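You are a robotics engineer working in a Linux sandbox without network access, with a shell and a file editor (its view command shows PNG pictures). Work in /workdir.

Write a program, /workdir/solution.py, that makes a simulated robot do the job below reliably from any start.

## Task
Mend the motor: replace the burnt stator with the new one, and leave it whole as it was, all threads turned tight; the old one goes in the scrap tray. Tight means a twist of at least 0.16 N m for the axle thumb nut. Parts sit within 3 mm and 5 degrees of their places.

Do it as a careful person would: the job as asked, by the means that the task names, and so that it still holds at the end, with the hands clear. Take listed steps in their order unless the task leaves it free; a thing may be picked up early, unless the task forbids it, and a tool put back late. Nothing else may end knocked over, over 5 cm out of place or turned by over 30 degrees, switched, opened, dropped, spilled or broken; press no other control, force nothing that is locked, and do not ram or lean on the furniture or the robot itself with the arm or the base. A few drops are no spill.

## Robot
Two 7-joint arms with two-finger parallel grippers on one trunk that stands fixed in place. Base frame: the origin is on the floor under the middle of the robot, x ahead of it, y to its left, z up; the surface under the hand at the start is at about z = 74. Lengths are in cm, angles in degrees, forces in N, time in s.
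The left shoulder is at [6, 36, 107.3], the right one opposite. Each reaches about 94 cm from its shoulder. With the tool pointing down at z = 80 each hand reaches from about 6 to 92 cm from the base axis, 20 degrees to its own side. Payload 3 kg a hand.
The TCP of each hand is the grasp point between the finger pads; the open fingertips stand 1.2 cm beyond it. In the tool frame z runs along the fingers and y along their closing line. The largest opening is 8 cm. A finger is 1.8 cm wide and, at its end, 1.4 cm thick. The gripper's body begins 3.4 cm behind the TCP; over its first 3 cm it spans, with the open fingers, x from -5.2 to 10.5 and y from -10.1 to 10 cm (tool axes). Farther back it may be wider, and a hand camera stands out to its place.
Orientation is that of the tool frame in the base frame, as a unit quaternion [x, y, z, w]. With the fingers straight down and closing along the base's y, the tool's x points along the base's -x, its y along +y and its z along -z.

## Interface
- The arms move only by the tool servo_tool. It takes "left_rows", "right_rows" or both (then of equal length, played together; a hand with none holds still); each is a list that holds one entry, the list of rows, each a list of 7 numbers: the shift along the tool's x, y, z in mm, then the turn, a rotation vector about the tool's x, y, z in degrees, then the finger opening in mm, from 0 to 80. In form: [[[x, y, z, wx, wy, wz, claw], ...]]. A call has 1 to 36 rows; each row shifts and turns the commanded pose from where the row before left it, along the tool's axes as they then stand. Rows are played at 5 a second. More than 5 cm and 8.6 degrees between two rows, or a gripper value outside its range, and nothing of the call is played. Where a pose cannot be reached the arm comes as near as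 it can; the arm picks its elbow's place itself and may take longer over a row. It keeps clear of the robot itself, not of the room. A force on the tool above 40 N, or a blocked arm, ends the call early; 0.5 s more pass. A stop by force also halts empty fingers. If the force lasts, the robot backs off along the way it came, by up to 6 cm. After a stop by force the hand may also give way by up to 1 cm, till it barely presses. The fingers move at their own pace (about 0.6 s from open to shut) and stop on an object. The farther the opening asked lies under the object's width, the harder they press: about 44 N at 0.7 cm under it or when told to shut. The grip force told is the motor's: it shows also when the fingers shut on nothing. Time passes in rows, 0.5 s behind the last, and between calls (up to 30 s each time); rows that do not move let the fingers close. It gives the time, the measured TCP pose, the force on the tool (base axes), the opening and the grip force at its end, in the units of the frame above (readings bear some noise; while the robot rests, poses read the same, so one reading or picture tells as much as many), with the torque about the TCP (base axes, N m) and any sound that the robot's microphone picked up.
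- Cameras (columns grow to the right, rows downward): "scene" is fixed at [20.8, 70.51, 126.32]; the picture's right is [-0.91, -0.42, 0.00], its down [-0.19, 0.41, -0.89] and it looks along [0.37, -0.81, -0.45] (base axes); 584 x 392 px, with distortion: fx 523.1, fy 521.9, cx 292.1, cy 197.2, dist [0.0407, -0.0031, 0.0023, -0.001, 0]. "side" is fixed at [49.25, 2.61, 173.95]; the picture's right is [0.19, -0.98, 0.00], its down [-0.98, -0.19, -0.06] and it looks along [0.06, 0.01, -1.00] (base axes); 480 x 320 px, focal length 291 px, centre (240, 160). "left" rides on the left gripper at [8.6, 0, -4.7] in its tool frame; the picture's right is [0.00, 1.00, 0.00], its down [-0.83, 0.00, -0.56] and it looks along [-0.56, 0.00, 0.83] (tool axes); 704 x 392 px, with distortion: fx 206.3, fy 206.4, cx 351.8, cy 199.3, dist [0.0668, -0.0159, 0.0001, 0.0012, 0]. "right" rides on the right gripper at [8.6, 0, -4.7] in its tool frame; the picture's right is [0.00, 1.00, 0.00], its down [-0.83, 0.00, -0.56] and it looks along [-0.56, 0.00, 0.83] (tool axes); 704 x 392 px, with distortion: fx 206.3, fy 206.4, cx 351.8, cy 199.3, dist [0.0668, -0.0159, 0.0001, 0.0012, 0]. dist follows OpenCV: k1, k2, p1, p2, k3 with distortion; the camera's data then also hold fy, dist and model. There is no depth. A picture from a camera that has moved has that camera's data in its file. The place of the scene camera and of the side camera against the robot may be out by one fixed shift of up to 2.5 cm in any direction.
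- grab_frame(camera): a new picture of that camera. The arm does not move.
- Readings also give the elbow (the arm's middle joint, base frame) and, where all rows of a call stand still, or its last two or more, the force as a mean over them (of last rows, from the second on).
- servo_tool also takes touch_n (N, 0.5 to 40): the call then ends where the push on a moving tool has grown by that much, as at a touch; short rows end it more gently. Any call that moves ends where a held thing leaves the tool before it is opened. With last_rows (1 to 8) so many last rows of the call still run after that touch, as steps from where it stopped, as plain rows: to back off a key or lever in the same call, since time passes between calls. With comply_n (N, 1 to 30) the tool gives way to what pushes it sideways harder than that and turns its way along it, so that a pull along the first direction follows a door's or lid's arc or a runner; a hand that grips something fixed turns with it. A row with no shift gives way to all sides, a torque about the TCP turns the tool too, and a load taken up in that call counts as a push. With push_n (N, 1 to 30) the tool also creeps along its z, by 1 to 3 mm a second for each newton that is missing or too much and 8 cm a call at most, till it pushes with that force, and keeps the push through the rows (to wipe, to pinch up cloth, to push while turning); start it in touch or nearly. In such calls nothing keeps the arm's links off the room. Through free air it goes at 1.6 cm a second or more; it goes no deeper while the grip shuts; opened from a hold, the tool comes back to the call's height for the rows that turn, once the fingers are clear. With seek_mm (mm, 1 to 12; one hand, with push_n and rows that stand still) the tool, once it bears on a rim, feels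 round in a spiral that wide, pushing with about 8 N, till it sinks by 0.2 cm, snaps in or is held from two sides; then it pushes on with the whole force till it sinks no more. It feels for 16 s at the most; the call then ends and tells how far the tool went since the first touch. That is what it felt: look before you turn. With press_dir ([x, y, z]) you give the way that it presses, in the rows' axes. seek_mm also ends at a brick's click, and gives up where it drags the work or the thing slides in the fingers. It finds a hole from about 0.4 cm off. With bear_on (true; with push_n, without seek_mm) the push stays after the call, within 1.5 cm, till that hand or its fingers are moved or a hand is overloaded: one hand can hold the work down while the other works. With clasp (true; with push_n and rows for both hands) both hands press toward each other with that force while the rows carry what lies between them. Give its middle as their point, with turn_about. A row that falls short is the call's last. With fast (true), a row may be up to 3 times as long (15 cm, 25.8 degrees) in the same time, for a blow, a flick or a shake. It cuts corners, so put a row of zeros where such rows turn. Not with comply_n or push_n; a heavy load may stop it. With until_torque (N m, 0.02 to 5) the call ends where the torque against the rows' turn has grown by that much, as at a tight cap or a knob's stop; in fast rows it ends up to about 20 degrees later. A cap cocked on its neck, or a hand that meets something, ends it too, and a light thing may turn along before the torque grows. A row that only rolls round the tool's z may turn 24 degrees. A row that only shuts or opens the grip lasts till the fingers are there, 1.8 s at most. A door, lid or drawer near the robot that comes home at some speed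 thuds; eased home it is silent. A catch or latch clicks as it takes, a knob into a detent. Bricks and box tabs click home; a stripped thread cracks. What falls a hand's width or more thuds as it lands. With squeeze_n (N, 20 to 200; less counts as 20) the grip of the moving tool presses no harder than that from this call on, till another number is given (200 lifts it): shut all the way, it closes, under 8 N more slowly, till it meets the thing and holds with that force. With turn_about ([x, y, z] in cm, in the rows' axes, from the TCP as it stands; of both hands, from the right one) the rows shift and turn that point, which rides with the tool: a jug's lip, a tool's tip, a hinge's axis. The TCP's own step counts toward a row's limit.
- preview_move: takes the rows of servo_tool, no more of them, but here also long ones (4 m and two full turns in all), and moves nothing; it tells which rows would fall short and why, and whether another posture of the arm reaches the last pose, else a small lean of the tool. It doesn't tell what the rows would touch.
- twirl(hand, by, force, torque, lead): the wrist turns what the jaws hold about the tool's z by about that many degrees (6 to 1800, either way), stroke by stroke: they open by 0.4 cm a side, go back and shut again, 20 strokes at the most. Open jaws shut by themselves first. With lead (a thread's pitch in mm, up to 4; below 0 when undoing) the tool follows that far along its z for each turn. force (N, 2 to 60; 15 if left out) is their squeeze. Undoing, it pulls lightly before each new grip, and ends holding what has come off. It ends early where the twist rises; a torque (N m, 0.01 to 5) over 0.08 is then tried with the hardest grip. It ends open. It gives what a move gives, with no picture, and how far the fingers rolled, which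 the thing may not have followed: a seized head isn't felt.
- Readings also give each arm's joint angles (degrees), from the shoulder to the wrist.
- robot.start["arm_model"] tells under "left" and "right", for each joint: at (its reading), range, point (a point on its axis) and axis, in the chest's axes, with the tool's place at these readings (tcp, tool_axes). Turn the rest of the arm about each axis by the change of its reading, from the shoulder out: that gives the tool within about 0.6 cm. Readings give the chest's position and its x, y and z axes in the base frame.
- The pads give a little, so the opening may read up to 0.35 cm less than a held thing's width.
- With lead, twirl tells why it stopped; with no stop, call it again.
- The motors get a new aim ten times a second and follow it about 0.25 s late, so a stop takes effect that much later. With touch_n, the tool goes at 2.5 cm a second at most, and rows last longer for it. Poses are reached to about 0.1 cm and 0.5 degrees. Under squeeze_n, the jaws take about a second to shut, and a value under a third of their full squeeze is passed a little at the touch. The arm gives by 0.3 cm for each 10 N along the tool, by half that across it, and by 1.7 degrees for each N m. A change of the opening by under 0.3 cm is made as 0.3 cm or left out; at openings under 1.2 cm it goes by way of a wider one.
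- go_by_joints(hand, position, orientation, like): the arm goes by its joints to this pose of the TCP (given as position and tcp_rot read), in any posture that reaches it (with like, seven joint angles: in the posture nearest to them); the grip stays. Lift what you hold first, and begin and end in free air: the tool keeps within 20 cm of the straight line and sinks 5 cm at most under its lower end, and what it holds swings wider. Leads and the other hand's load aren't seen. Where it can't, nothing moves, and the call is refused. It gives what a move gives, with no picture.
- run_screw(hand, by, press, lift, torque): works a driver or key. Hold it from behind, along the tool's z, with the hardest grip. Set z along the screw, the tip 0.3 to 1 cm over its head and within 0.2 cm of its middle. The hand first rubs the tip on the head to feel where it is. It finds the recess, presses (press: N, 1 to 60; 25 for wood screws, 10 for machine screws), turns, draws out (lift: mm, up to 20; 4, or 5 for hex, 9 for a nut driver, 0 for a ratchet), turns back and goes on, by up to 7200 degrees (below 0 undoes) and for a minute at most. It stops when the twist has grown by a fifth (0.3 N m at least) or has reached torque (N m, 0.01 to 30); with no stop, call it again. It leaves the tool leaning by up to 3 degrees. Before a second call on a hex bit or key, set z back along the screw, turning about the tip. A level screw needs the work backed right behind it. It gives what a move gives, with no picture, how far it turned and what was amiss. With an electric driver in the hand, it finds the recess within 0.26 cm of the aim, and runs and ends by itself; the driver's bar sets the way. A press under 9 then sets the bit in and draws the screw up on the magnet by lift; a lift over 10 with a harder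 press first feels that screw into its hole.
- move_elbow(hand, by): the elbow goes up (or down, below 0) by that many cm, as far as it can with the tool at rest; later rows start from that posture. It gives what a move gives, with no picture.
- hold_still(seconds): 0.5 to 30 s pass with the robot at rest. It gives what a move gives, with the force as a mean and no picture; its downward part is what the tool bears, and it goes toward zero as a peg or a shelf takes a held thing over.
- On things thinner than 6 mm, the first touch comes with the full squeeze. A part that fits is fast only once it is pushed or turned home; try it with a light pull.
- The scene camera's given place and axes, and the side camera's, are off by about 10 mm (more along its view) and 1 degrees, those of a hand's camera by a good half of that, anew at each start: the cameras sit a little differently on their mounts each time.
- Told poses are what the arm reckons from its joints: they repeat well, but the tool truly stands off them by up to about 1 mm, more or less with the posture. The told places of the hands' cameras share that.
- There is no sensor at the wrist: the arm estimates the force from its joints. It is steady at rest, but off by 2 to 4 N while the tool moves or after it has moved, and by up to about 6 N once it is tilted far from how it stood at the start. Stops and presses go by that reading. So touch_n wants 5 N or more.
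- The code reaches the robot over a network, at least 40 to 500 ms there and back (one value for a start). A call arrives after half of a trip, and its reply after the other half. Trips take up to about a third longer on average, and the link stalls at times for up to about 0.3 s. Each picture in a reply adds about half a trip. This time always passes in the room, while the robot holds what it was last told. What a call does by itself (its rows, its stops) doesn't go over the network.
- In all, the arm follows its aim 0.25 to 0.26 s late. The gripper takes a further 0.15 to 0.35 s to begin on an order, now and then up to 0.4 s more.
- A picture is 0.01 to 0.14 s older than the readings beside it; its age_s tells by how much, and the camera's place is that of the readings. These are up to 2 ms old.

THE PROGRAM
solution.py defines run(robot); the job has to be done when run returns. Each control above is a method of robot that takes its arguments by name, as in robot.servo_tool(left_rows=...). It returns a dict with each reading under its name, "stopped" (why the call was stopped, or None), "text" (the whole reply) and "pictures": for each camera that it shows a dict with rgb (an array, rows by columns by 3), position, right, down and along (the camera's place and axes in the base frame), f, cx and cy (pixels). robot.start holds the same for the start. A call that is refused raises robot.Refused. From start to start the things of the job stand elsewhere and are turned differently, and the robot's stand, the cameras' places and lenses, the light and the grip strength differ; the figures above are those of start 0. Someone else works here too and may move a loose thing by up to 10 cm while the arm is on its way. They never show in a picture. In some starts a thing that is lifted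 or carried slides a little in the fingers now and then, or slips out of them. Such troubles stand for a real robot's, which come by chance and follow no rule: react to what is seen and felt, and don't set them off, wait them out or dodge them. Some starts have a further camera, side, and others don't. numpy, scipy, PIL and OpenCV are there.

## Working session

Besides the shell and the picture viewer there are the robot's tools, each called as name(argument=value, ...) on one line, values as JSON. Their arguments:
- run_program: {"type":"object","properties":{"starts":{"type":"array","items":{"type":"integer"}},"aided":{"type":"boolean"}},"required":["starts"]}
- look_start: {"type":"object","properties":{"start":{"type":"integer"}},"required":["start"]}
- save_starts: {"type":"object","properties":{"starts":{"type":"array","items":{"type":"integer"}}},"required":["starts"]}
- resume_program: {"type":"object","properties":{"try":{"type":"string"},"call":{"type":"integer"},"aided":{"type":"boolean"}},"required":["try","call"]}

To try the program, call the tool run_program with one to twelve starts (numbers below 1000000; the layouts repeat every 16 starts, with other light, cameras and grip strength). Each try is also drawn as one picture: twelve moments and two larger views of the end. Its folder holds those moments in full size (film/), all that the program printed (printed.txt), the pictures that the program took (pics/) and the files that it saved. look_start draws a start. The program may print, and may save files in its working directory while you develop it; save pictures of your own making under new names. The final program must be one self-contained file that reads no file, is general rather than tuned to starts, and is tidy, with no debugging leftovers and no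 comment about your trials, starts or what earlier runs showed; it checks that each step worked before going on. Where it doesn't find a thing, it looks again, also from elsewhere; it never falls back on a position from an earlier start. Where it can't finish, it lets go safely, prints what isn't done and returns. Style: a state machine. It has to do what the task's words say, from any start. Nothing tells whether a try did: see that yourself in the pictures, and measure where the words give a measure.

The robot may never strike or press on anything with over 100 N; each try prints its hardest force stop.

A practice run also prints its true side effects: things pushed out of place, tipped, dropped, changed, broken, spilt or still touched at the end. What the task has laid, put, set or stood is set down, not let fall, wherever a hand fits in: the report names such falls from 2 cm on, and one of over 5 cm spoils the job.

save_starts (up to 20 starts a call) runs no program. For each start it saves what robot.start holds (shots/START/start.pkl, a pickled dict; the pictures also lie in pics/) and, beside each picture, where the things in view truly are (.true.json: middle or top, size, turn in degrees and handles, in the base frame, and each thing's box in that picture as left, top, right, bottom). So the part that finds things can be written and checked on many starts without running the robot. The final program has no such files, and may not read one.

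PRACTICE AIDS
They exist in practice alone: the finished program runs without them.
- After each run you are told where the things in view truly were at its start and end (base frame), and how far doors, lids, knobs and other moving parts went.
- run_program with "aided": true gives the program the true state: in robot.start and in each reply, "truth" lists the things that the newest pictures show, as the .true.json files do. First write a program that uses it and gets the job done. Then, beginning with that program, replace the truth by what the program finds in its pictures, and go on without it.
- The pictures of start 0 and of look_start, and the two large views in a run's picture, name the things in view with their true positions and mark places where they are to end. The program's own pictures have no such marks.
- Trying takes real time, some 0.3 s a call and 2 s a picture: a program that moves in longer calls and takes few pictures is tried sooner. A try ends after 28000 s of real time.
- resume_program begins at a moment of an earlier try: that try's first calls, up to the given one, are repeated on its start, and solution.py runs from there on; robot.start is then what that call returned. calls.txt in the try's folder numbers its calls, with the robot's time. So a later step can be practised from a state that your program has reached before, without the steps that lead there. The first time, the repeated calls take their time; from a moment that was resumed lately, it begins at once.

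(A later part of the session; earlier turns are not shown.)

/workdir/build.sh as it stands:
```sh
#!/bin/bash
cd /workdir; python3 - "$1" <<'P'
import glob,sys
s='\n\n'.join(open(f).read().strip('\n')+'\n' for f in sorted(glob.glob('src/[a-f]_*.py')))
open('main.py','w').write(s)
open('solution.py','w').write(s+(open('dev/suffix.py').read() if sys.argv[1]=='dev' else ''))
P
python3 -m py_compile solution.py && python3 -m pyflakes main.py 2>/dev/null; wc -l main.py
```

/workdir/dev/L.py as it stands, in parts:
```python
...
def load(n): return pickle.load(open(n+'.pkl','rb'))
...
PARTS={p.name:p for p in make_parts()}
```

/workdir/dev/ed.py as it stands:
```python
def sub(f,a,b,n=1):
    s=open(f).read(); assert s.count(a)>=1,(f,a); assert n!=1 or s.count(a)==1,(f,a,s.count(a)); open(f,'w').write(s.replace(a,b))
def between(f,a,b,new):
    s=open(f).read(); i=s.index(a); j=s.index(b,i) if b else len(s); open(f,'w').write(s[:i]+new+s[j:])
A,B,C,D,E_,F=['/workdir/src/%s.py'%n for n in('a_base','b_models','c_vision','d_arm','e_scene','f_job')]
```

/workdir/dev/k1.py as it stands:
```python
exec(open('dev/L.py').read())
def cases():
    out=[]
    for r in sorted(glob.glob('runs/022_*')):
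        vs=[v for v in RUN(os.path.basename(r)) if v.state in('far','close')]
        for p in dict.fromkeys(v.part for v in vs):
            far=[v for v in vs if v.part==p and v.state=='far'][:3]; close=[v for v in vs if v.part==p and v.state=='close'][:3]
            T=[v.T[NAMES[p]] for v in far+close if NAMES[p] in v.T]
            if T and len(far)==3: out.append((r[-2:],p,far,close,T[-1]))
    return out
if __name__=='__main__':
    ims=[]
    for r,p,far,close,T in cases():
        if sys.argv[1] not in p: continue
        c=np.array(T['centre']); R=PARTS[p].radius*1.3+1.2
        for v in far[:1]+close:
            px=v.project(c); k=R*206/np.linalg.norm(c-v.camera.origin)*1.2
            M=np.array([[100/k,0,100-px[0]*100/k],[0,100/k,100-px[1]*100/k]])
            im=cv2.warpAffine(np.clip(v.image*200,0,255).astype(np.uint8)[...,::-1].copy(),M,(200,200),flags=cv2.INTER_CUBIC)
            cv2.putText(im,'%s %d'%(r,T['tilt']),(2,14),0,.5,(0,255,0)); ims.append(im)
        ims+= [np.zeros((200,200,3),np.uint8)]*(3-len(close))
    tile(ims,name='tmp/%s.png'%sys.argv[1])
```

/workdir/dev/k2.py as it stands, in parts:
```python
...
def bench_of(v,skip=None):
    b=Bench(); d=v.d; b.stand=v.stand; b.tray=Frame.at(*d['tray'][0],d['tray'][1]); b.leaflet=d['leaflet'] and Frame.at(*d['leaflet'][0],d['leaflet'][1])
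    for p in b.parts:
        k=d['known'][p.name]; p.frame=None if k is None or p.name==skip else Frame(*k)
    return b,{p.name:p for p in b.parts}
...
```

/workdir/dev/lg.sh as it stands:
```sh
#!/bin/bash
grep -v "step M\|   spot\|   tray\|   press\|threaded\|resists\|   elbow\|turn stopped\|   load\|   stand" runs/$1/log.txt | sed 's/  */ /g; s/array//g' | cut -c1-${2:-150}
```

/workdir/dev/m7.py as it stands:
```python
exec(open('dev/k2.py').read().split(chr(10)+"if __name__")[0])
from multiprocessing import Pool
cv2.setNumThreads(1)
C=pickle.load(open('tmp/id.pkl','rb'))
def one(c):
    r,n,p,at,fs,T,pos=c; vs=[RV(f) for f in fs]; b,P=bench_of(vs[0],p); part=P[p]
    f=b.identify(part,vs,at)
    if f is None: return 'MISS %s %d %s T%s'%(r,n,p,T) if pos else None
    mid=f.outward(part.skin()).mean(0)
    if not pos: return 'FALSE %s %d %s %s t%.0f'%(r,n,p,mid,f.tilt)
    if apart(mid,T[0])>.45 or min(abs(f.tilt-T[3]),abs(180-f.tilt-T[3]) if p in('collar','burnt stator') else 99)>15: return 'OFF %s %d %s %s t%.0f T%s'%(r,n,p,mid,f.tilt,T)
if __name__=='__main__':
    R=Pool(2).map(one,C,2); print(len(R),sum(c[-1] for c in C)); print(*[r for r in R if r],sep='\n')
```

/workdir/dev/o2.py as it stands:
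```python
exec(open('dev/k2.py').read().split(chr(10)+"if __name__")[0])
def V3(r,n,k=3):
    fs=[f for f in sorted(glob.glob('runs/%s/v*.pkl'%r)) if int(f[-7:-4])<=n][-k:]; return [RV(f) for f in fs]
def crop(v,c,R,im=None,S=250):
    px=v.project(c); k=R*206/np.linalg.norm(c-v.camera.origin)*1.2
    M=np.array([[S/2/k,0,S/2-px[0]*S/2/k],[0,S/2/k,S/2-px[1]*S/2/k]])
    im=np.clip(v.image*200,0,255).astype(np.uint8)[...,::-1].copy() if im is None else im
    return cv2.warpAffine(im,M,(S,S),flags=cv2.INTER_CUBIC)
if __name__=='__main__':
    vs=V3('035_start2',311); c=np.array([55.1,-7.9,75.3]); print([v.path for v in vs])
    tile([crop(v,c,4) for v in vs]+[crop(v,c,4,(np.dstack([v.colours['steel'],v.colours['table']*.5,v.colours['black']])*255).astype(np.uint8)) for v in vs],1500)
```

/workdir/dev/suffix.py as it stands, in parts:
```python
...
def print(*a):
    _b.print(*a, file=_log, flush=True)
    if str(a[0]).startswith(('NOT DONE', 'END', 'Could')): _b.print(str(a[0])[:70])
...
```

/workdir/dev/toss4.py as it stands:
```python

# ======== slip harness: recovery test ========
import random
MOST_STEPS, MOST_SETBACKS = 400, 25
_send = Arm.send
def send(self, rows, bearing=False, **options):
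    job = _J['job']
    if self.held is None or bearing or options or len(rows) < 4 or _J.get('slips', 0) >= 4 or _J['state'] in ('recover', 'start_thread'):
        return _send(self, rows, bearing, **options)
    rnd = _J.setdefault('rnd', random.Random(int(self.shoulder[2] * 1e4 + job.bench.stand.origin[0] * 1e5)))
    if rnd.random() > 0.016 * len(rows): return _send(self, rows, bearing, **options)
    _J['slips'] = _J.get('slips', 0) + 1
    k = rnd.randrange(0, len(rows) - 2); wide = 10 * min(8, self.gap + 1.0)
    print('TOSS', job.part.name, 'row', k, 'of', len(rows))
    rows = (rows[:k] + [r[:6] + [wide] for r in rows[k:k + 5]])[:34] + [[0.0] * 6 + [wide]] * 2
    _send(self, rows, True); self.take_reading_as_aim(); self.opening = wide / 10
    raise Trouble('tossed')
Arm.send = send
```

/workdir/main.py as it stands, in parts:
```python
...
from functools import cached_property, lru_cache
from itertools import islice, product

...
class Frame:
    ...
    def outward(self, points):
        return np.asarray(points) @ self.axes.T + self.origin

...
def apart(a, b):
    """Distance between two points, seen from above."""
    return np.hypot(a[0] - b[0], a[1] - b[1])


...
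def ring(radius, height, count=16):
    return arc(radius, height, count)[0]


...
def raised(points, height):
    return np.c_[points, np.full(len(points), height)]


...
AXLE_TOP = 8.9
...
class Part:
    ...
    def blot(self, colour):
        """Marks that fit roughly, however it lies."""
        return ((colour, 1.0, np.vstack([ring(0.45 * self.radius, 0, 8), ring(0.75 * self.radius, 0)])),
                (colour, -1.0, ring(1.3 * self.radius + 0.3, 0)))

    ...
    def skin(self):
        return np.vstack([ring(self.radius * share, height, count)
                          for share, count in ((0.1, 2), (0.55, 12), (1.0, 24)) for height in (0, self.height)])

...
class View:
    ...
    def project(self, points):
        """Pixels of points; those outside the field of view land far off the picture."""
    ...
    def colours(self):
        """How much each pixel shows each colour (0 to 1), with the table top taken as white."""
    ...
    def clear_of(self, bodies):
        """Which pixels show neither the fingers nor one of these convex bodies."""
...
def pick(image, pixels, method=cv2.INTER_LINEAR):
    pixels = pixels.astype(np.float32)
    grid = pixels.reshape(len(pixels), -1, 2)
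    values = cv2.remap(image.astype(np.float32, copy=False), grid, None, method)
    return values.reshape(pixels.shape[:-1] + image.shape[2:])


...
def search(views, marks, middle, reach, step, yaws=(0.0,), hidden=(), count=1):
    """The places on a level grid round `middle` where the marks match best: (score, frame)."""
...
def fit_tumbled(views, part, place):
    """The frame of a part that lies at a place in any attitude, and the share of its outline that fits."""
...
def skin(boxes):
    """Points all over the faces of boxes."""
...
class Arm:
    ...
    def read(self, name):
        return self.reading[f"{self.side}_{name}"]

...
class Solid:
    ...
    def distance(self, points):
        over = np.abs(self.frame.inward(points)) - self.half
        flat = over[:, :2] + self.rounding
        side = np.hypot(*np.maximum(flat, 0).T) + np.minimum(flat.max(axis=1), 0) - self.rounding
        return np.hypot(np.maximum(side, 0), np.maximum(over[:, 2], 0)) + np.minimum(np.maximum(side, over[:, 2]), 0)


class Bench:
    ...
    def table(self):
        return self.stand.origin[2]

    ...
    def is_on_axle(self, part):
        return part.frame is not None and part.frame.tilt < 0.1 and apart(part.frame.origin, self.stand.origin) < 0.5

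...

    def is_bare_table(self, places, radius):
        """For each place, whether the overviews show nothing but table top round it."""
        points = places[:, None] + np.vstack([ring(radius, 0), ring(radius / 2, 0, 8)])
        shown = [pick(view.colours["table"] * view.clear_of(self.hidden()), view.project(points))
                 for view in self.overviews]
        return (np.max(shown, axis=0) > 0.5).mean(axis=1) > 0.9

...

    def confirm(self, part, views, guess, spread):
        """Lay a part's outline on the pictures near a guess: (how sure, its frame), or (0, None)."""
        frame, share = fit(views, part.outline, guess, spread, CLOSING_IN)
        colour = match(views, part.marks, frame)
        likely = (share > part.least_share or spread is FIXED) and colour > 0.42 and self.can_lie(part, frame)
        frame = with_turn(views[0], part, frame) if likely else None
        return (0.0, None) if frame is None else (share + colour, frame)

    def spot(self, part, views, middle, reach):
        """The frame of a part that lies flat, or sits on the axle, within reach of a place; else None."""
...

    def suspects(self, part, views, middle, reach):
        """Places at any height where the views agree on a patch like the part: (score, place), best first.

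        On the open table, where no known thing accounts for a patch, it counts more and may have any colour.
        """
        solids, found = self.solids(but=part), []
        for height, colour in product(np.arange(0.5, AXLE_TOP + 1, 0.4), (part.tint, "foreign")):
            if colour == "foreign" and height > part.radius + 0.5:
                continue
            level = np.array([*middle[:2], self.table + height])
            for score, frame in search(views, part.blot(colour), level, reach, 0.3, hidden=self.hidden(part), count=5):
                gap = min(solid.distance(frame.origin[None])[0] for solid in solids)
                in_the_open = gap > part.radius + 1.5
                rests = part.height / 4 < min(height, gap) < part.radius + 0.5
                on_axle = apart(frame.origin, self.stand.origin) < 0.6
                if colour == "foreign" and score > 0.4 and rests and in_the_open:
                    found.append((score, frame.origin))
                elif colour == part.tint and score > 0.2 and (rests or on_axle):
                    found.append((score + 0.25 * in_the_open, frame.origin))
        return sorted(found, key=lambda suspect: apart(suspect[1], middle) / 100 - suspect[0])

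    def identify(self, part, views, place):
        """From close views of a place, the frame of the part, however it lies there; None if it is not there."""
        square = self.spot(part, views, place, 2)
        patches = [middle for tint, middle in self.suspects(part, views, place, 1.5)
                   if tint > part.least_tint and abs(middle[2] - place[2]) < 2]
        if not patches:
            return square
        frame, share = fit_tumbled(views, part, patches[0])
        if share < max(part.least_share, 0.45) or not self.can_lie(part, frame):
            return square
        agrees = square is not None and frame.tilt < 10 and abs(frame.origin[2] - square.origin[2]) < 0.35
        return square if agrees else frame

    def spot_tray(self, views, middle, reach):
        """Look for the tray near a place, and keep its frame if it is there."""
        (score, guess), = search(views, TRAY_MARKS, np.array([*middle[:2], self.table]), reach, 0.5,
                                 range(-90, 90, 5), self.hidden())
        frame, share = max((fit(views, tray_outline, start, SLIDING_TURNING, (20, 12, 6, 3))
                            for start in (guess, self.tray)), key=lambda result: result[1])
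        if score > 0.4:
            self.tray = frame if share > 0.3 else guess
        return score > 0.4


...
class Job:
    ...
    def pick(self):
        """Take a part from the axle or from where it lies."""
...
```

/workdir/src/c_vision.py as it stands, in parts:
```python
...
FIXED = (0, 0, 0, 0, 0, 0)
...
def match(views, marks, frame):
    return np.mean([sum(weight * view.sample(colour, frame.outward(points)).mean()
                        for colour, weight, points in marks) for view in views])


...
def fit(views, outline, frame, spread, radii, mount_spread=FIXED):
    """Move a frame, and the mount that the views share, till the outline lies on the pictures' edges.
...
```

```bash
cd /workdir; cat > dev/p4.py <<'P'
exec(open('dev/L.py').read())
R=pickle.load(open('tmp/id2r.pkl','rb'))
for p,part in PARTS.items():
    rs=[r for r in R if r[2]==p]; good=[r for r in rs if r[3] and r[8]<.5]; bad=[r for r in rs if not(r[3] and r[8]<.5) and r[5]>0]
    print(p,part.least_tint,part.least_share,len(rs),len(good),'gap range',min(r[11] for r in good),max(r[11] for r in good))
    print('  good weak:',[(r[0],r[1],r[4],round(float(r[5]),2),round(float(r[6]),2),r[7]) for r in good if r[5]<part.least_tint+.08 or r[6]<max(.45,part.least_share)+.05 or not r[7]])
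    print('  bad strong:',*[(r[0],r[1],r[3],r[4],round(float(r[5]),2),round(float(r[6]),2),r[7],round(float(r[11]),1),round(float(r[8]),1)) for r in bad if r[6]>max(.45,part.least_share)-.08],sep='\n     ')
    print('  pos without patch',[(r[0],r[1],r[9]) for r in rs if r[3] and r[5]==0])
P
python3 dev/p4.py
```

```text
burnt stator 0.55 0.4 46 30 gap range -0.9510500912128634 0.2114835296012103
  good weak: [('023_start34', 1090, 3, 0.71, 0.47, True), ('023_start34', 1097, 3, 0.67, 0.5, True), ('022_36', 0, 3, 0.6, 0.59, True), ('035_start12', 147, 3, 0.55, 0.58, True), ('035_start9', 177, 2, 0.5, 0.83, True), ('036_start1', 150, 2, 0.53, 0.47, True), ('036_start1', 155, 3, 0.52, 0.61, True), ('036_start1', 170, 2, 0.56, 0.53, True), ('036_start1', 229, 3, 0.52, 0.79, True), ('036_start1', 324, 3, 0.62, 0.8, True), ('036_start162', 165, 3, 0.58, 0.55, True)]
  bad strong:
     ('035_start9', 172, np.False_, 2, 0.36, 0.57, True, -2.0, 8.9)
     ('036_start1', 160, np.False_, 3, 0.43, 0.45, True, 0.2, 0.4)
     ('036_start1', 236, np.False_, 3, 0.47, 0.37, True, -0.3, 10.1)
     ('036_start1', 246, np.False_, 2, 0.4, 0.42, True, -0.6, 19.1)
     ('036_start1', 257, np.False_, 3, 0.36, 0.37, True, 0.7, 18.8)
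     ('036_start1', 295, np.False_, 2, 0.43, 0.5, True, -0.8, 28.9)
     ('036_start1', 302, np.False_, 3, 0.64, 0.6, False, -1.1, 41.8)
     ('036_start1', 307, np.False_, 2, 0.46, 0.58, True, -0.4, 29.2)
  pos without patch []
new stator 0.2 0.58 64 62 gap range -0.591688883818938 0.06791760341619124
  good weak: []
  bad strong:
  pos without patch []
bell 0.2 0.47 71 51 gap range -0.6767909609742417 0.014061197415372817
  good weak: []
  bad strong:
  pos without patch []
collar 0.55 0.62 33 28 gap range -0.7928286109820788 0.07042139581233187
  good weak: [('035_start4', 108, 3, 0.69, 0.57, True), ('035_start9', 111, 3, 0.67, 0.58, True), ('036_start163', 116, 3, 0.64, 0.6, True)]
  bad strong:
     ('035_start6', 115, np.True_, 3, 0.68, 0.56, True, -0.6, 0.6)
     ('036_start1', 411, np.False_, 2, 0.22, 0.57, False, -0.9, 29.5)
  pos without patch []
thumb nut 0.45 0.65 135 40 gap range -0.6124018083611644 0.13458805786352457
  good weak: [('022_16', 0, 3, 0.53, 0.7, True), ('035_start2', 291, 2, 0.79, 0.69, True), ('036_start160', 105, 2, 0.44, 0.89, True)]
  bad strong:
     ('023_start16', 123, np.False_, 2, 0.57, 0.59, False, -1.1, 13.6)
     ('023_start30', 389, np.False_, 2, 0.33, 0.65, True, -0.9, 15.9)
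     ('023_start30', 398, np.False_, 3, 0.31, 0.59, False, -1.5, 14.2)
     ('023_start30', 424, np.False_, 2, 0.54, 0.59, False, -1.1, 20.4)
     ('023_start30', 511, np.False_, 2, 0.57, 0.61, False, -1.2, 20.5)
     ('023_start30', 537, np.False_, 3, 0.32, 0.7, True, -0.9, 14.3)
     ('023_start34', 190, np.False_, 2, 0.66, 0.57, False, -0.9, 23.1)
     ('023_start36', 245, np.False_, 2, 0.32, 0.59, True, -0.8, 14.8)
     ('023_start36', 467, np.False_, 2, 0.4, 0.58, True, -0.7, 13.7)
     ('035_start2', 315, np.False_, 2, 0.59, 0.58, False, -1.2, 15.1)
     ('036_start160', 111, np.False_, 2, 0.54, 0.63, False, -1.2, 3.1)
     ('036_start160', 161, np.False_, 2, 0.59, 0.62, False, -1.2, 3.2)
     ('036_start160', 172, np.False_, 2, 0.31, 0.62, True, -0.9, 2.8)
     ('036_start160', 467, np.False_, 2, 0.65, 0.58, True, -0.8, 2.3)
  pos without patch []
```

```bash
cd /workdir; python3 - <<'P'
exec(open('dev/ed.py').read())
between(E_, '    def is_bare_table(', '    def confirm(', '''    def table_share(self, places, offsets, views=()):
        """For each place, the share of the points round it that an overview or one of the views shows as table."""
        points = raised(np.atleast_2d(places)[:, :2], self.table)[:, None] + offsets
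        shown = [pick(view.colours["table"] * view.clear_of(self.hidden()), view.project(points))
                 for view in (*self.overviews, *views)]
        return (np.max(shown, axis=0) > 0.5).mean(axis=1)

    def is_bare_table(self, places, radius):
        return self.table_share(places, np.vstack([ring(radius, 0), ring(radius / 2, 0, 8)])) > 0.9

    def can_lie(self, part, frame):
        """Whether a part can lie so: on the axle, or else resting on something and not inside anything."""
        points, solids = frame.outward(part.skin()), self.solids(but=part)
        middle = points.mean(axis=0, keepdims=True)
        if apart(middle[0], self.stand.origin) < 0.8 and middle[0, 2] > self.table + part.seat:
            return True
        gap = min(points[:, 2].min() - self.table, *(solid.distance(points).min() for solid in solids))
        return abs(gap) < 0.85 and all(solid.distance(middle)[0] > 0 for solid in solids)

''')
between(E_, '    def suspects(', '    def spot_tray(', '''    def suspects(self, part, views, middle, reach):
        """Places at any height where the views agree on a patch like the part: (score, place), best first.

        On the open table, where no known thing accounts for a patch, it counts more and may have any colour.
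        """
        solids, hidden, found, near = self.solids(but=part), self.hidden(part), [], part.radius + 1.5
        cues = ((part.tint, AXLE_TOP + 1, 0.2, 0.25), ("foreign", part.radius + 0.5, 0.4, 0.0))
        for colour, top, least, bonus in cues:
            levels = [np.array([*middle[:2], self.table + height]) for height in np.arange(0.5, top, 0.4)]
            for score, frame in chain(*(search(views, part.blot(colour), level, reach, 0.3, hidden=hidden, count=5)
                                        for level in levels)):
                place = frame.origin
                gap = min(solid.distance(place[None])[0] for solid in solids)
                rests = part.height / 4 < min(place[2] - self.table, gap) < part.radius + 0.5
                if score < least or not (rests or apart(place, self.stand.origin) < 0.6):
                    continue
                if gap > near and self.table_share(place, ring(near, 0), views) > 0.7:
                    found.append((score + bonus, place))
                elif gap <= near and colour == part.tint:
                    found.append((score, place))
        return sorted(found, key=lambda suspect: apart(suspect[1], middle) / 100 - suspect[0])

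    def identify(self, part, views, place):
        """From close views of a place, the frame of the part, however it lies there; None if it is not there.

        An outline that fits very well makes up for a faint colour.
        """
        square = self.spot(part, views, place, 2)
        tint, middle = next((suspect for suspect in self.suspects(part, views, place, 1.5)
                             if abs(suspect[1][2] - place[2]) < 2), (0.0, None))
        if tint < part.least_tint - 0.1:
            return square
        frame, share = fit_tumbled(views, part, middle)
        spare = share - max(part.least_share, 0.45)
        if spare < 0 or tint + spare / 2 < part.least_tint or not self.can_lie(part, frame):
            return square
        agrees = square is not None and frame.tilt < 10 and abs(frame.origin[2] - square.origin[2]) < 0.35
        return square if agrees else frame

''')
sub(A,'from itertools import islice, product','from itertools import chain, islice, product')
P
./build.sh dev; awk 'length>120' main.py; sed 's/tmp\/id.pkl/tmp\/id2.pkl/' dev/m7.py > dev/p5.py; (time OMP_NUM_THREADS=1 python3 dev/p5.py) 2>&1 | cut -c1-170
```

```text
1677 main.py
349 214
MISS 036_start1 150 burnt stator T([70.6, -0.8], 77.7, -84.0, 4)
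OFF 036_start1 170 burnt stator [70.57 -1.2  79.32] t22 T([70.6, -0.8], 77.7, -84.0, 4)
MISS 036_start160 122 thumb nut T([64.4, -2.6], 80.2, 161.0, 66)
MISS 036_start160 250 thumb nut T([64.4, -2.6], 80.2, 161.0, 66)
OFF 036_start162 165 burnt stator [ 70.46 -16.07  79.41] t90 T([70.5, -16.0], 78.8, -91.0, 0)

real	7m47.524s
user	15m14.085s
sys	0m7.969s
```

```bash
cd /workdir; dev/lg.sh 036_start162 170 | sed -n 18,52p; echo; dev/lg.sh 036_start1 170 | sed -n 14,70p
```

```text
 parking [ 70.47 -36.05 75.71 0. -0.33] 7.6
[144 t258] pick burnt stator
 grasp [ 70.47 -16.04 80.19 0.09 0. ] 6.6 right
TOSS burnt stator row 4 of 11
Setback in 'pick' (burnt stator): tossed
[151 t271] recover burnt stator
[152 t273] find burnt stator
 identify v165 burnt stator at [ 70.17 -16.06 79.29] -> [ 70.46 -15.37 79.41] y173.6 t90 T ([70.5, -16.0], 78.8, -91.0, 0)
[165 t293] pick burnt stator
 grasp [ 70.46 -16.07 79.96 93.57 -30. ] 6.663195463187322 right
[174 t312] park burnt stator
 parking [45.02 -8.08 75.51 0. 48. ] 6.6
[181 t326] find burnt stator
 identify v191 burnt stator at [45.25 -8.06 75.29] -> [44.35 -8.2 76.33] y-107.1 t89 T ([45.0, -8.2], 74.0, -90.0, 90)
[191 t342] pick burnt stator
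 grasp [45.05 -8.2 76.89 2.86 48. ] 6.668650687138511 right
[197 t358] park burnt stator
 parking [ 43.88 -8.01 75.53 0. -28. ] 6.6
[203 t371] find burnt stator
 identify v215 burnt stator at [44.59 -8.05 74.49] -> [44.49 -7.96 73.99] y0.1 t0 T ([44.5, -8.0], 74.0, 178.0, 0)
[215 t397] pick burnt stator
 grasp [44.49 -7.96 75.39 0.09 0. ] 6.6 right
[225 t421] scrap burnt stator
TOSS burnt stator row 8 of 17
Setback in 'scrap' (burnt stator): tossed
[226 t425] recover burnt stator
[227 t427] find burnt stator
 identify v237 burnt stator at [59.52 1.24 75.29] -> [59.58 1.15 73.99] y0.1 t0 T ([59.5, 1.2], 74.0, 180.0, 0)
[237 t443] pick burnt stator
 grasp [59.58 1.15 75.39 0.09 0. ] 6.6 right
[248 t469] scrap burnt stator
[259 t486] pick new stator
 grasp [ 52.18 -16.64 75.39 -76.45 0. ] 6.6 right
[267 t500] fit_on new stator
[275 t514] pick bell

 [110] ['heard: pop']
[110 t216] park bell
 parking [ 70.54 -26.05 75.8 0. -0.21] 7.6
[118 t230] pick burnt stator
 grasp [70.53 -6.05 80.28 -0.03 0. ] 6.6 left
[137 t272] scrap burnt stator
TOSS burnt stator row 1 of 13
Setback in 'scrap' (burnt stator): tossed
[139 t277] recover burnt stator
[140 t279] find burnt stator
 identify v150 burnt stator at [70.43 -1.29 79.38] -> None T ([70.6, -0.8], 77.7, -84.0, 4)
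 identify v155 burnt stator at [70.43 0.51 80.58] -> None T ([70.6, -0.8], 77.7, -84.0, 4)
 identify v160 burnt stator at [70.13 2.01 78.58] -> None T ([70.6, -0.8], 77.7, -84.0, 4)
 identify v170 burnt stator at [69.33 -2.15 80.98] -> [70.35 -1.08 78.69] y-107.2 t21 T ([70.6, -0.8], 77.7, -84.0, 4)
[170 t330] pick burnt stator
 grasp [ 70.57 -1.21 79.89 -57.23 6. ] 6.770944336950255 right
[180 t359] park burnt stator
 parking [ 56.35 11.83 75.64 0. -13.22] 6.6
[186 t371] find burnt stator
 identify v195 burnt stator at [56.56 11.79 74.58] -> [56.5 11.82 74.08] y-0.0 t0 T ([56.4, 11.8], 74.0, -29.0, 0)
[195 t386] pick burnt stator
 grasp [56.5 11.82 75.48 -0.03 0. ] 6.6 left
[206 t425] scrap burnt stator
TOSS burnt stator row 5 of 10
Setback in 'scrap' (burnt stator): tossed
[207 t430] recover burnt stator
[208 t432] find burnt stator
 identify v222 burnt stator at [75.64 22.08 76.18] -> None T ([67.7, 16.0], 74.1, -19.0, 58)
 identify v229 burnt stator at [67.54 16.38 77.38] -> None T ([67.7, 16.0], 74.1, -19.0, 58)
 identify v236 burnt stator at [74.74 21.78 78.18] -> None T ([67.7, 16.0], 74.1, -19.0, 58)
 identify v246 burnt stator at [68.73 -4.25 76.98] -> None T ([67.7, 16.0], 74.1, -19.0, 58)
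 identify v252 burnt stator at [70.23 -2.75 78.58] -> None T ([67.7, 16.0], 74.1, -19.0, 58)
 identify v257 burnt stator at [68.43 -2.75 80.98] -> None T ([67.7, 16.0], 74.1, -19.0, 58)
 identify v267 burnt stator at [37.93 1.45 75.38] -> None T ([67.7, 16.0], 74.1, -19.0, 58)
 identify v272 burnt stator at [34.63 1.15 76.58] -> None T ([67.7, 16.0], 74.1, -19.0, 58)
 identify v278 burnt stator at [67.33 -3.05 77.78] -> None T ([67.7, 16.0], 74.1, -19.0, 58)
 identify v295 burnt stator at [ 70.53 -12.75 77.38] -> None T ([67.7, 16.0], 74.1, -19.0, 58)
 identify v302 burnt stator at [ 70.53 -26.25 76.98] -> None T ([67.7, 16.0], 74.1, -19.0, 58)
 identify v307 burnt stator at [ 70.23 -14.55 78.58] -> None T ([67.7, 16.0], 74.1, -19.0, 58)
 identify v324 burnt stator at [67.83 15.95 75.38] -> [67.2 15.9 76.46] y-26.2 t59 T ([67.7, 16.0], 74.1, -19.0, 58)
[324 t645] pick new stator
 grasp [ 56.7 -10.94 75.48 50.88 0. ] 6.6 right
[338 t680] fit_on new stator
[346 t693] pick bell
 grasp [ 70.53 -26.04 75.78 -0.14 0. ] 7.6 right
[358 t712] fit_on bell
 [374] ['heard: snap']
[378 t742] pick collar
 grasp [48.63 -4.09 75.48 0.21 0. ] 3.62 right
TOSS collar row 5 of 8
Setback in 'pick' (collar): tossed
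[386 t756] recover collar
[387 t758] find collar
 identify v396 collar at [48.58 -3.97 74.58] -> None T ([42.5, -2.9], 74.0, -112.0, 0)
 identify v406 collar at [68.13 12.55 78.58] -> None T ([42.5, -2.9], 74.0, -112.0, 0)
 identify v411 collar at [71.13 -6.05 75.38] -> None T ([42.5, -2.9], 74.0, -112.0, 0)
 identify v416 collar at [70.23 -6.05 77.38] -> None T ([42.5, -2.9], 74.0, -112.0, 0)
```

```bash
cd /workdir; (time OMP_NUM_THREADS=1 python3 dev/o3.py '036_*' '035_*') 2>&1 | cut -c1-190
```

```text
107 [99  2  0  0  0  6]
99 036_start1 387 collar T([42.5, -2.9], 74.0, -112.0, 0) d6 views 2 [1.25]
99 036_start158 157 burnt stator T([67.0, 8.4], 74.0, -90.0, 0) d6 views 2 [1.04, 0.4, 0.41, 0.37, 0.33, 0.4]
1 036_start160 89 thumb nut T([64.4, -2.6], 80.2, 161.0, 66) d4 views 2 [0.72, 0.6, 0.61, 0.64, 0.61, 0.38]
99 036_start160 230 thumb nut T([64.4, -2.6], 80.2, 161.0, 66) d46 views 1 [0.69]
99 036_start160 416 thumb nut T([64.4, -2.6], 80.2, 161.0, 66) d50 views 1 [1.11, 1.04, 0.99, 0.61]
99 036_start160 427 thumb nut T([64.4, -2.6], 80.2, 161.0, 66) d55 views 1 [0.69, 0.57, 0.63, 0.57, 0.53]
99 036_start160 435 thumb nut T([64.4, -2.6], 80.2, 161.0, 66) d48 views 1 [0.53]
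1 035_start9 151 burnt stator T([51.8, 10.2], 74.4, -63.0, 0) d3 views 2 [0.61, 0.59, 0.58, 0.51, 0.5, 0.47]

real	0m32.858s
user	1m0.183s
sys	0m1.854s
```

```bash
cd /workdir; grep -n -A8 "t273\] find" runs/036_start162/log.txt | cut -c1-200; cat > dev/p6.py <<'P'
exec(open('dev/k2.py').read().split(chr(10)+"if __name__")[0])
from multiprocessing import Pool
cv2.setNumThreads(1)
C=[c for c in pickle.load(open('tmp/id2.pkl','rb')) if c[-1]]
R={(r[0],r[1],r[2]):r for r in pickle.load(open('tmp/id2r.pkl','rb'))}
def one(c):
    r,n,p,at,fs,T,pos=c; vs=[RV(f) for f in fs]; b,P=bench_of(vs[0],p); part=P[p]
    f=b.spot(part,vs,at,2)
    if f is None: return None
    _,sh=fit(vs,part.outline,f,FIXED,(1.5,)); t=R[r,n,p]
    return (p,r,n,T[3],round(apart(f.origin,T[0]),1),round(float(f.origin[2]-T[1]),1) if T[1] else None,b.is_on_axle(P[p]) or apart(f.origin,b.stand.origin)<.5,round(sh,2),round(float(match(vs,part.marks,f)),2),round(t[6],2))
if __name__=='__main__':
    O=[o for o in Pool(2).map(one,C,2) if o]; pickle.dump(O,open('tmp/sq.pkl','wb'))
    wrong=lambda o: 4<o[3]<176 or o[4]>.4 or (o[5] and abs(o[5])>.3) or (o[3]>170 and o[0] not in('collar','burnt stator'))
    print('square wrong (part run n tilt dxy dz axle share colour tumbled share)'); print(*[tuple(map(str,o)) for o in sorted(O) if wrong(o)],sep='\n')
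    print('square right, burnt'); print(*[tuple(map(str,o)) for o in sorted(O) if not wrong(o) and o[0]=='burnt stator'],sep='\n')
    print('others, right: share - tumbled', {p:np.round(np.percentile([o[7]-o[9] for o in O if o[0]==p and not wrong(o)],[0,10,50,100]),2) for p in PARTS})
P
time OMP_NUM_THREADS=1 python3 dev/p6.py | tr -d "'"
```

```text
33:[152 t273] find burnt stator
34-   spot v165 burnt stator [ 70.5  -16.06  78.81] y0.1 t0 T ([70.5, -16.0], 78.8, -91.0, 0)
35-   identify v165 burnt stator at [ 70.17 -16.06  79.29] -> [ 70.46 -15.37  79.41] y173.6 t90 T ([70.5, -16.0], 78.8, -91.0, 0)
36-[165 t293] pick burnt stator
37-   grasp [ 70.46 -16.07  79.96  93.57 -30.  ] 6.663195463187322 right
38-[174 t312] park burnt stator
39-   parking [45.02 -8.08 75.51  0.   48.  ] 6.6
40-   elbow right -17 [ 32.7  -45.11 123.8 ] -> [31.11, -33.9, 128.1]
41-[181 t326] find burnt stator
square wrong (part run n tilt dxy dz axle share colour tumbled share)

square right, burnt
(burnt stator, 022_23, 0, 0, 0.1, None, False, 0.59, 0.97, 0.59)
(burnt stator, 023_start23, 157, 0, 0.1, -0.0, False, 0.81, 0.92, 0.9)
(burnt stator, 023_start23, 174, 0, 0.1, -0.0, False, 0.82, 0.87, 0.88)
(burnt stator, 028_start124, 301, 0, 0.1, 0.1, False, 0.77, 1.0, 0.8)
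(burnt stator, 028_start124, 518, 0, 0.1, 0.1, False, 0.75, 1.0, 0.81)
(burnt stator, 035_start12, 166, 0, 0.2, 0.1, False, 0.86, 0.98, 0.96)
(burnt stator, 035_start6, 162, 0, 0.1, 0.0, False, 0.83, 0.9, 0.86)
(burnt stator, 035_start9, 177, 0, 0.0, 0.0, False, 0.84, 0.63, 0.83)
(burnt stator, 036_start1, 195, 0, 0.1, 0.1, False, 0.84, 0.94, 0.91)
(burnt stator, 036_start155, 192, 0, 0.1, 0.0, False, 0.82, 0.99, 0.86)
(burnt stator, 036_start157, 180, 0, 0.0, -0.0, False, 0.78, 0.91, 0.84)
(burnt stator, 036_start157, 201, 180, 0.1, -0.0, False, 0.82, 0.94, 0.84)
(burnt stator, 036_start158, 185, 0, 0.1, 0.0, False, 0.86, 0.98, 0.89)
(burnt stator, 036_start158, 217, 0, 0.1, 0.0, False, 0.78, 0.89, 0.79)
(burnt stator, 036_start162, 165, 0, 0.1, 0.0, True, 0.45, 0.72, 0.55)
(burnt stator, 036_start162, 215, 0, 0.0, -0.0, False, 0.79, 0.96, 0.96)
(burnt stator, 036_start162, 237, 0, 0.1, -0.0, False, 0.78, 0.99, 0.95)
(burnt stator, 036_start163, 166, 180, 0.0, 0.0, False, 0.77, 0.96, 0.72)
others, right: share - tumbled {burnt stator: array([-0.17, -0.12, -0.05,  0.05]), new stator: array([-0.06, -0.03, -0.01,  0.01]), bell: array([-0.08, -0.06, -0.01,  0.01]), collar: array([-0.32, -0.28, -0.02,  0.  ]), thumb nut: array([-0.13, -0.04, -0.01,  0.05])}
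real	0m24.195s
user	0m42.644s
sys	0m3.648s
```

```bash
cd /workdir; python3 - <<'P'
exec(open('dev/ed.py').read())
sub(E_, '''        agrees = square is not None and frame.tilt < 10 and abs(frame.origin[2] - square.origin[2]) < 0.35
        return square if agrees else frame
''', '''        if square is None:
            return frame
        differs = frame.tilt > 10 or abs(frame.origin[2] - square.origin[2]) > 0.35
        return frame if differs and share > 0.65 else square
''')
P
cat > dev/unused.py <<'P'
import ast,sys,re,collections
s=open('main.py').read(); t=ast.parse(s)
uses=collections.Counter([n.id for n in ast.walk(t) if isinstance(n,ast.Name) and isinstance(n.ctx,ast.Load)]+[n.attr for n in ast.walk(t) if isinstance(n,ast.Attribute) and isinstance(n.ctx,ast.Load)])
for n in ast.walk(t):
    if isinstance(n,(ast.FunctionDef,ast.ClassDef)) and not uses[n.name] and not n.name.startswith('__'): print('unused def',n.name)
    if isinstance(n,(ast.Import,ast.ImportFrom)):
        for a in n.names:
            if not uses[a.asname or a.name]: print('unused import',a.name)
    if isinstance(n,ast.Attribute) and isinstance(n.ctx,ast.Store) and not uses[n.attr]: print('unused attr',n.attr)
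    if isinstance(n,ast.Name) and isinstance(n.ctx,ast.Store) and not uses[n.id] and n.id!='_': print('unused name',n.id)
    if isinstance(n,ast.FunctionDef):
        ld={m.id for m in ast.walk(n) if isinstance(m,ast.Name) and isinstance(m.ctx,ast.Load)}
        for m in ast.walk(n):
            if isinstance(m,ast.Name) and isinstance(m.ctx,ast.Store) and m.id not in ld and m.id!='_': print('unused local',n.name,m.id)
        for a in n.args.args:
            if a.arg not in ld and a.arg not in('self','cls'): print('unused arg',n.name,a.arg)
P
./build.sh dev; python3 dev/unused.py; cat dev/toss4.py >> solution.py; python3 -m py_compile solution.py
```

```text
1679 main.py
unused def run
```

run_program(starts=[160,162,164,165,166,167,168,169,170,171,172,173], aided=true)

```text
start 160: the program ran to its end; ended at 923 s after 484 calls; force stops 0; side effects: none; picture: runs/037_start160/film.png
truly, at the start (base frame, cm): new stator middle [47.9, -11.1, 74.7], turned 106.0 degrees; brass collar middle [65.5, -1.0, 81.5], turned -90.0 degrees; motor bell middle [65.5, -1.0, 79.9], turned -90.0 degrees; axle thumb nut middle [65.5, -1.0, 82.6], turned -90.0 degrees; burnt stator middle [65.5, -1.0, 79.5], turned -90.0 degrees; scrap tray top [67.0, 23.0, 74.4], turned -90.0 degrees; scrap tray middle [67.0, 23.0, 75.5], turned -90.0 degrees; leaflet middle [91.5, 8.4, 87.3], turned -74.0 degrees
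truly, at the end (base frame, cm): new stator middle [65.5, -1.0, 79.5], turned -90.0 degrees; brass collar middle [65.5, -1.0, 81.5], turned -89.0 degrees; motor bell middle [65.5, -1.0, 79.9], turned -89.0 degrees; axle thumb nut middle [65.5, -1.0, 82.6], turned -112.0 degrees; burnt stator middle [66.9, 22.9, 75.1], turned -120.0 degrees; scrap tray top [67.0, 23.0, 74.4], turned -90.0 degrees
END calls 484 t 923 cpu 62

start 162: the program ran to its end; ended at 1118 s after 614 calls; force stops 0; side effects: none; picture: runs/037_start162/film.png
truly, at the start (base frame, cm): new stator middle [61.5, -16.5, 74.7], turned 129.0 degrees; brass collar middle [70.5, -16.0, 81.5], turned -90.0 degrees; motor bell middle [70.5, -16.0, 79.9], turned -90.0 degrees; axle thumb nut middle [70.5, -16.0, 82.6], turned -90.0 degrees; burnt stator middle [70.5, -16.0, 79.5], turned -90.0 degrees; scrap tray top [72.0, 8.0, 74.4], turned -90.0 degrees; scrap tray middle [72.0, 8.0, 75.5], turned -90.0 degrees
truly, at the end (base frame, cm): new stator middle [61.5, -16.5, 74.7], turned 129.0 degrees; brass collar middle [70.5, -16.0, 81.5], turned -90.0 degrees; motor bell middle [70.5, -16.0, 79.9], turned -90.0 degrees; axle thumb nut middle [52.9, -5.6, 75.3], turned 90.0 degrees; burnt stator middle [70.5, -16.0, 79.5], turned -90.0 degrees; scrap tray top [72.0, 8.0, 74.4], turned -90.0 degrees
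NOT DONE:
END calls 614 t 1118 cpu 85

start 164: the program ran to its end; ended at 721 s after 352 calls; force stops 0; side effects: none; picture: runs/037_start164/film.png
truly, at the start (base frame, cm): new stator middle [62.0, 1.8, 74.7], turned 91.0 degrees; brass collar middle [65.5, -11.0, 81.5], turned -90.0 degrees; motor bell middle [65.5, -11.0, 79.9], turned -90.0 degrees; axle thumb nut middle [65.5, -11.0, 82.6], turned -90.0 degrees; burnt stator middle [65.5, -11.0, 79.5], turned -90.0 degrees; scrap tray top [67.0, 13.0, 74.4], turned -90.0 degrees; scrap tray middle [67.0, 13.0, 75.5], turned -90.0 degrees; leaflet middle [84.2, -21.7, 87.3], turned -88.0 degrees
truly, at the end (base frame, cm): new stator middle [65.5, -11.0, 79.5], turned -91.0 degrees; brass collar middle [65.5, -11.0, 81.5], turned -71.0 degrees; motor bell middle [65.5, -11.0, 79.9], turned -92.0 degrees; axle thumb nut middle [65.5, -11.0, 82.6], turned -38.0 degrees; burnt stator middle [66.5, 10.5, 75.1], turned -63.0 degrees; scrap tray top [67.0, 13.0, 74.4], turned -90.0 degrees
END calls 352 t 721 cpu 42

start 165: the program ran to its end; ended at 779 s after 406 calls; force stops 0; side effects: none; picture: runs/037_start165/film.png
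truly, at the start (base frame, cm): new stator middle [55.6, -14.8, 74.7], turned 10.0 degrees; brass collar middle [70.5, -1.0, 81.5], turned -90.0 degrees; motor bell middle [70.5, -1.0, 79.9], turned -90.0 degrees; axle thumb nut middle [70.5, -1.0, 82.6], turned -90.0 degrees; burnt stator middle [70.5, -1.0, 79.5], turned -90.0 degrees; scrap tray top [72.0, 23.0, 74.4], turned -90.0 degrees; scrap tray middle [72.0, 23.0, 75.5], turned -90.0 degrees
truly, at the end (base frame, cm): new stator middle [70.5, -1.0, 79.5], turned -89.0 degrees; brass collar middle [70.5, -1.0, 81.5], turned -101.0 degrees; motor bell middle [70.5, -1.0, 79.9], turned -89.0 degrees; axle thumb nut middle [70.5, -1.0, 82.6], turned -79.0 degrees; burnt stator middle [72.0, 22.9, 75.1], turned -173.0 degrees; scrap tray top [72.2, 23.0, 74.4], turned -89.0 degrees
END calls 406 t 778 cpu 58

start 166: the program ran to its end; ended at 981 s after 428 calls; force stops 0; side effects: none; picture: runs/037_start166/film.png
truly, at the start (base frame, cm): new stator middle [86.0, -23.6, 74.7], turned 30.0 degrees; brass collar middle [75.5, -6.0, 81.5], turned -90.0 degrees; motor bell middle [75.5, -6.0, 79.9], turned -90.0 degrees; axle thumb nut middle [75.5, -6.0, 82.6], turned -90.0 degrees; burnt stator middle [75.5, -6.0, 79.5], turned -90.0 degrees; scrap tray top [77.0, 18.0, 74.4], turned -90.0 degrees; scrap tray middle [77.0, 18.0, 75.5], turned -90.0 degrees
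truly, at the end (base frame, cm): new stator middle [75.5, -6.0, 79.5], turned -91.0 degrees; brass collar middle [75.5, -6.0, 81.5], turned -90.0 degrees; motor bell middle [75.5, -6.0, 79.9], turned -91.0 degrees; axle thumb nut middle [75.5, -6.0, 82.6], turned -80.0 degrees; burnt stator middle [76.9, 17.8, 75.1], turned -78.0 degrees; scrap tray top [77.0, 18.0, 74.4], turned -90.0 degrees
END calls 428 t 981 cpu 62

start 167: the program ran to its end; ended at 835 s after 407 calls; force stops 0; side effects: none; picture: runs/037_start167/film.png
truly, at the start (base frame, cm): new stator middle [65.2, -14.4, 74.7], turned -60.0 degrees; brass collar middle [75.5, -1.0, 81.5], turned -90.0 degrees; motor bell middle [75.5, -1.0, 79.9], turned -90.0 degrees; axle thumb nut middle [75.5, -1.0, 82.6], turned -90.0 degrees; burnt stator middle [75.5, -1.0, 79.5], turned -90.0 degrees; scrap tray top [77.0, 23.0, 74.4], turned -90.0 degrees; scrap tray middle [77.0, 23.0, 75.5], turned -90.0 degrees
truly, at the end (base frame, cm): new stator middle [75.5, -1.0, 79.5], turned -89.0 degrees; brass collar middle [75.5, -1.0, 81.5], turned -90.0 degrees; motor bell middle [75.5, -1.0, 79.9], turned -88.0 degrees; axle thumb nut middle [75.5, -1.0, 82.6], turned -80.0 degrees; burnt stator middle [77.1, 23.0, 75.1], turned -102.0 degrees; scrap tray top [77.0, 23.0, 74.4], turned -90.0 degrees
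END calls 407 t 834 cpu 47

start 168: the program ran to its end; ended at 728 s after 349 calls; force stops 0; side effects: none; picture: runs/037_start168/film.png
truly, at the start (base frame, cm): new stator middle [83.8, -2.7, 74.7], turned -94.0 degrees; brass collar middle [75.5, -1.0, 81.5], turned -90.0 degrees; motor bell middle [75.5, -1.0, 79.9], turned -90.0 degrees; axle thumb nut middle [75.5, -1.0, 82.6], turned -90.0 degrees; burnt stator middle [75.5, -1.0, 79.5], turned -90.0 degrees; scrap tray top [77.0, 23.0, 74.4], turned -90.0 degrees; scrap tray middle [77.0, 23.0, 75.5], turned -90.0 degrees
truly, at the end (base frame, cm): new stator middle [75.5, -1.0, 79.5], turned -90.0 degrees; brass collar middle [75.5, -1.0, 81.5], turned -74.0 degrees; motor bell middle [75.5, -1.0, 79.9], turned -90.0 degrees; axle thumb nut middle [75.5, -1.0, 82.6], turned -34.0 degrees; burnt stator middle [76.8, 22.6, 75.1], turned -120.0 degrees; scrap tray top [77.0, 23.0, 74.4], turned -90.0 degrees
END calls 349 t 728 cpu 39

start 169: the program ran to its end; ended at 853 s after 454 calls; force stops 0; side effects: none; picture: runs/037_start169/film.png
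truly, at the start (base frame, cm): new stator middle [58.4, -15.4, 74.7], turned 78.0 degrees; brass collar middle [50.5, -11.0, 81.5], turned -90.0 degrees; motor bell middle [50.5, -11.0, 79.9], turned -90.0 degrees; axle thumb nut middle [50.5, -11.0, 82.6], turned -90.0 degrees; burnt stator middle [50.5, -11.0, 79.5], turned -90.0 degrees; scrap tray top [52.0, 13.0, 74.4], turned -90.0 degrees; leaflet middle [79.7, -9.9, 87.3], turned -103.0 degrees; scrap tray middle [52.0, 13.0, 75.5], turned -90.0 degrees
truly, at the end (base frame, cm): new stator middle [50.5, -11.0, 79.5], turned -89.0 degrees; brass collar middle [50.5, -11.0, 81.5], turned -89.0 degrees; motor bell middle [50.5, -11.0, 79.9], turned 31.0 degrees; axle thumb nut middle [50.5, -11.0, 82.6], turned -77.0 degrees; burnt stator middle [52.0, 12.9, 75.1], turned -60.0 degrees; scrap tray top [52.0, 13.0, 74.4], turned -90.0 degrees; scrap tray middle [52.0, 13.0, 75.5], turned -90.0 degrees
END calls 454 t 853 cpu 64

start 170: the program ran to its end; ended at 754 s after 419 calls; force stops 0; side effects: none; picture: runs/037_start170/film.png
truly, at the start (base frame, cm): new stator middle [66.3, -18.0, 74.7], turned 164.0 degrees; brass collar middle [75.5, 4.0, 81.5], turned -90.0 degrees; motor bell middle [75.5, 4.0, 79.9], turned -90.0 degrees; axle thumb nut middle [75.5, 4.0, 82.6], turned -90.0 degrees; burnt stator middle [75.5, 4.0, 79.5], turned -90.0 degrees; scrap tray top [65.4, 4.5, 74.4], turned 89.0 degrees; scrap tray middle [65.4, 4.5, 75.5], turned 89.0 degrees
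truly, at the end (base frame, cm): new stator middle [75.5, 4.0, 79.5], turned -90.0 degrees; brass collar middle [75.5, 3.9, 81.5], turned -90.0 degrees; motor bell middle [75.5, 4.0, 79.9], turned 95.0 degrees; axle thumb nut middle [75.5, 4.0, 82.6], turned -75.0 degrees; burnt stator middle [65.5, 4.6, 75.1], turned -61.0 degrees; scrap tray top [65.4, 4.5, 74.4], turned 89.0 degrees
END calls 419 t 754 cpu 46

start 171: the program ran to its end; ended at 668 s after 363 calls; force stops 0; side effects: none; picture: runs/037_start171/film.png
truly, at the start (base frame, cm): new stator middle [69.6, -23.2, 74.7], turned -4.0 degrees; brass collar middle [75.5, -6.0, 81.5], turned -90.0 degrees; motor bell middle [75.5, -6.0, 79.9], turned -90.0 degrees; axle thumb nut middle [75.5, -6.0, 82.6], turned -90.0 degrees; burnt stator middle [75.5, -6.0, 79.5], turned -90.0 degrees; scrap tray top [77.0, 18.0, 74.4], turned -90.0 degrees; scrap tray middle [77.0, 18.0, 75.5], turned -90.0 degrees
truly, at the end (base frame, cm): new stator middle [75.5, -6.0, 79.5], turned -91.0 degrees; brass collar middle [75.5, -6.0, 81.5], turned -89.0 degrees; motor bell middle [75.5, -6.0, 79.9], turned -91.0 degrees; axle thumb nut middle [75.5, -6.0, 82.6], turned -81.0 degrees; burnt stator middle [75.9, 16.7, 75.1], turned -59.0 degrees; scrap tray top [77.0, 18.0, 74.4], turned -90.0 degrees
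END calls 363 t 668 cpu 50

start 172: the program ran to its end; ended at 1010 s after 449 calls; force stops 0; side effects: none; picture: runs/037_start172/film.png
truly, at the start (base frame, cm): new stator middle [62.4, -28.9, 74.7], turned -126.0 degrees; brass collar middle [80.5, -11.0, 81.5], turned -90.0 degrees; motor bell middle [80.5, -11.0, 79.9], turned -90.0 degrees; axle thumb nut middle [80.5, -11.0, 82.6], turned -90.0 degrees; burnt stator middle [80.5, -11.0, 79.5], turned -90.0 degrees; scrap tray top [82.0, 13.0, 74.4], turned -90.0 degrees; scrap tray middle [82.0, 13.0, 75.5], turned -90.0 degrees
truly, at the end (base frame, cm): new stator middle [80.5, -11.0, 79.5], turned -90.0 degrees; brass collar middle [80.5, -11.0, 81.5], turned -89.0 degrees; motor bell middle [80.5, -11.0, 79.9], turned -89.0 degrees; axle thumb nut middle [80.5, -11.0, 82.6], turned -24.0 degrees; burnt stator middle [80.5, 13.0, 75.1], turned -90.0 degrees; scrap tray top [82.0, 13.0, 74.4], turned -90.0 degrees
END calls 449 t 1010 cpu 62

start 173: the program ran to its end; ended at 866 s after 386 calls; force stops 0; side effects: none; picture: runs/037_start173/film.png
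truly, at the start (base frame, cm): new stator middle [81.1, -25.2, 74.7], turned -98.0 degrees; brass collar middle [75.5, -6.0, 81.5], turned -90.0 degrees; motor bell middle [75.5, -6.0, 79.9], turned -90.0 degrees; axle thumb nut middle [75.5, -6.0, 82.6], turned -90.0 degrees; burnt stator middle [75.5, -6.0, 79.5], turned -90.0 degrees; scrap tray top [77.0, 18.0, 74.4], turned -90.0 degrees; scrap tray middle [77.0, 18.0, 75.5], turned -90.0 degrees
truly, at the end (base frame, cm): new stator middle [75.5, -6.0, 79.5], turned -90.0 degrees; brass collar middle [75.5, -6.0, 81.5], turned -91.0 degrees; motor bell middle [75.5, -6.0, 79.9], turned -89.0 degrees; axle thumb nut middle [75.5, -6.0, 82.6], turned -81.0 degrees; burnt stator middle [76.4, 14.7, 75.1], turned -146.0 degrees; scrap tray top [77.2, 18.1, 74.4], turned -89.0 degrees
END calls 386 t 866 cpu 61
```

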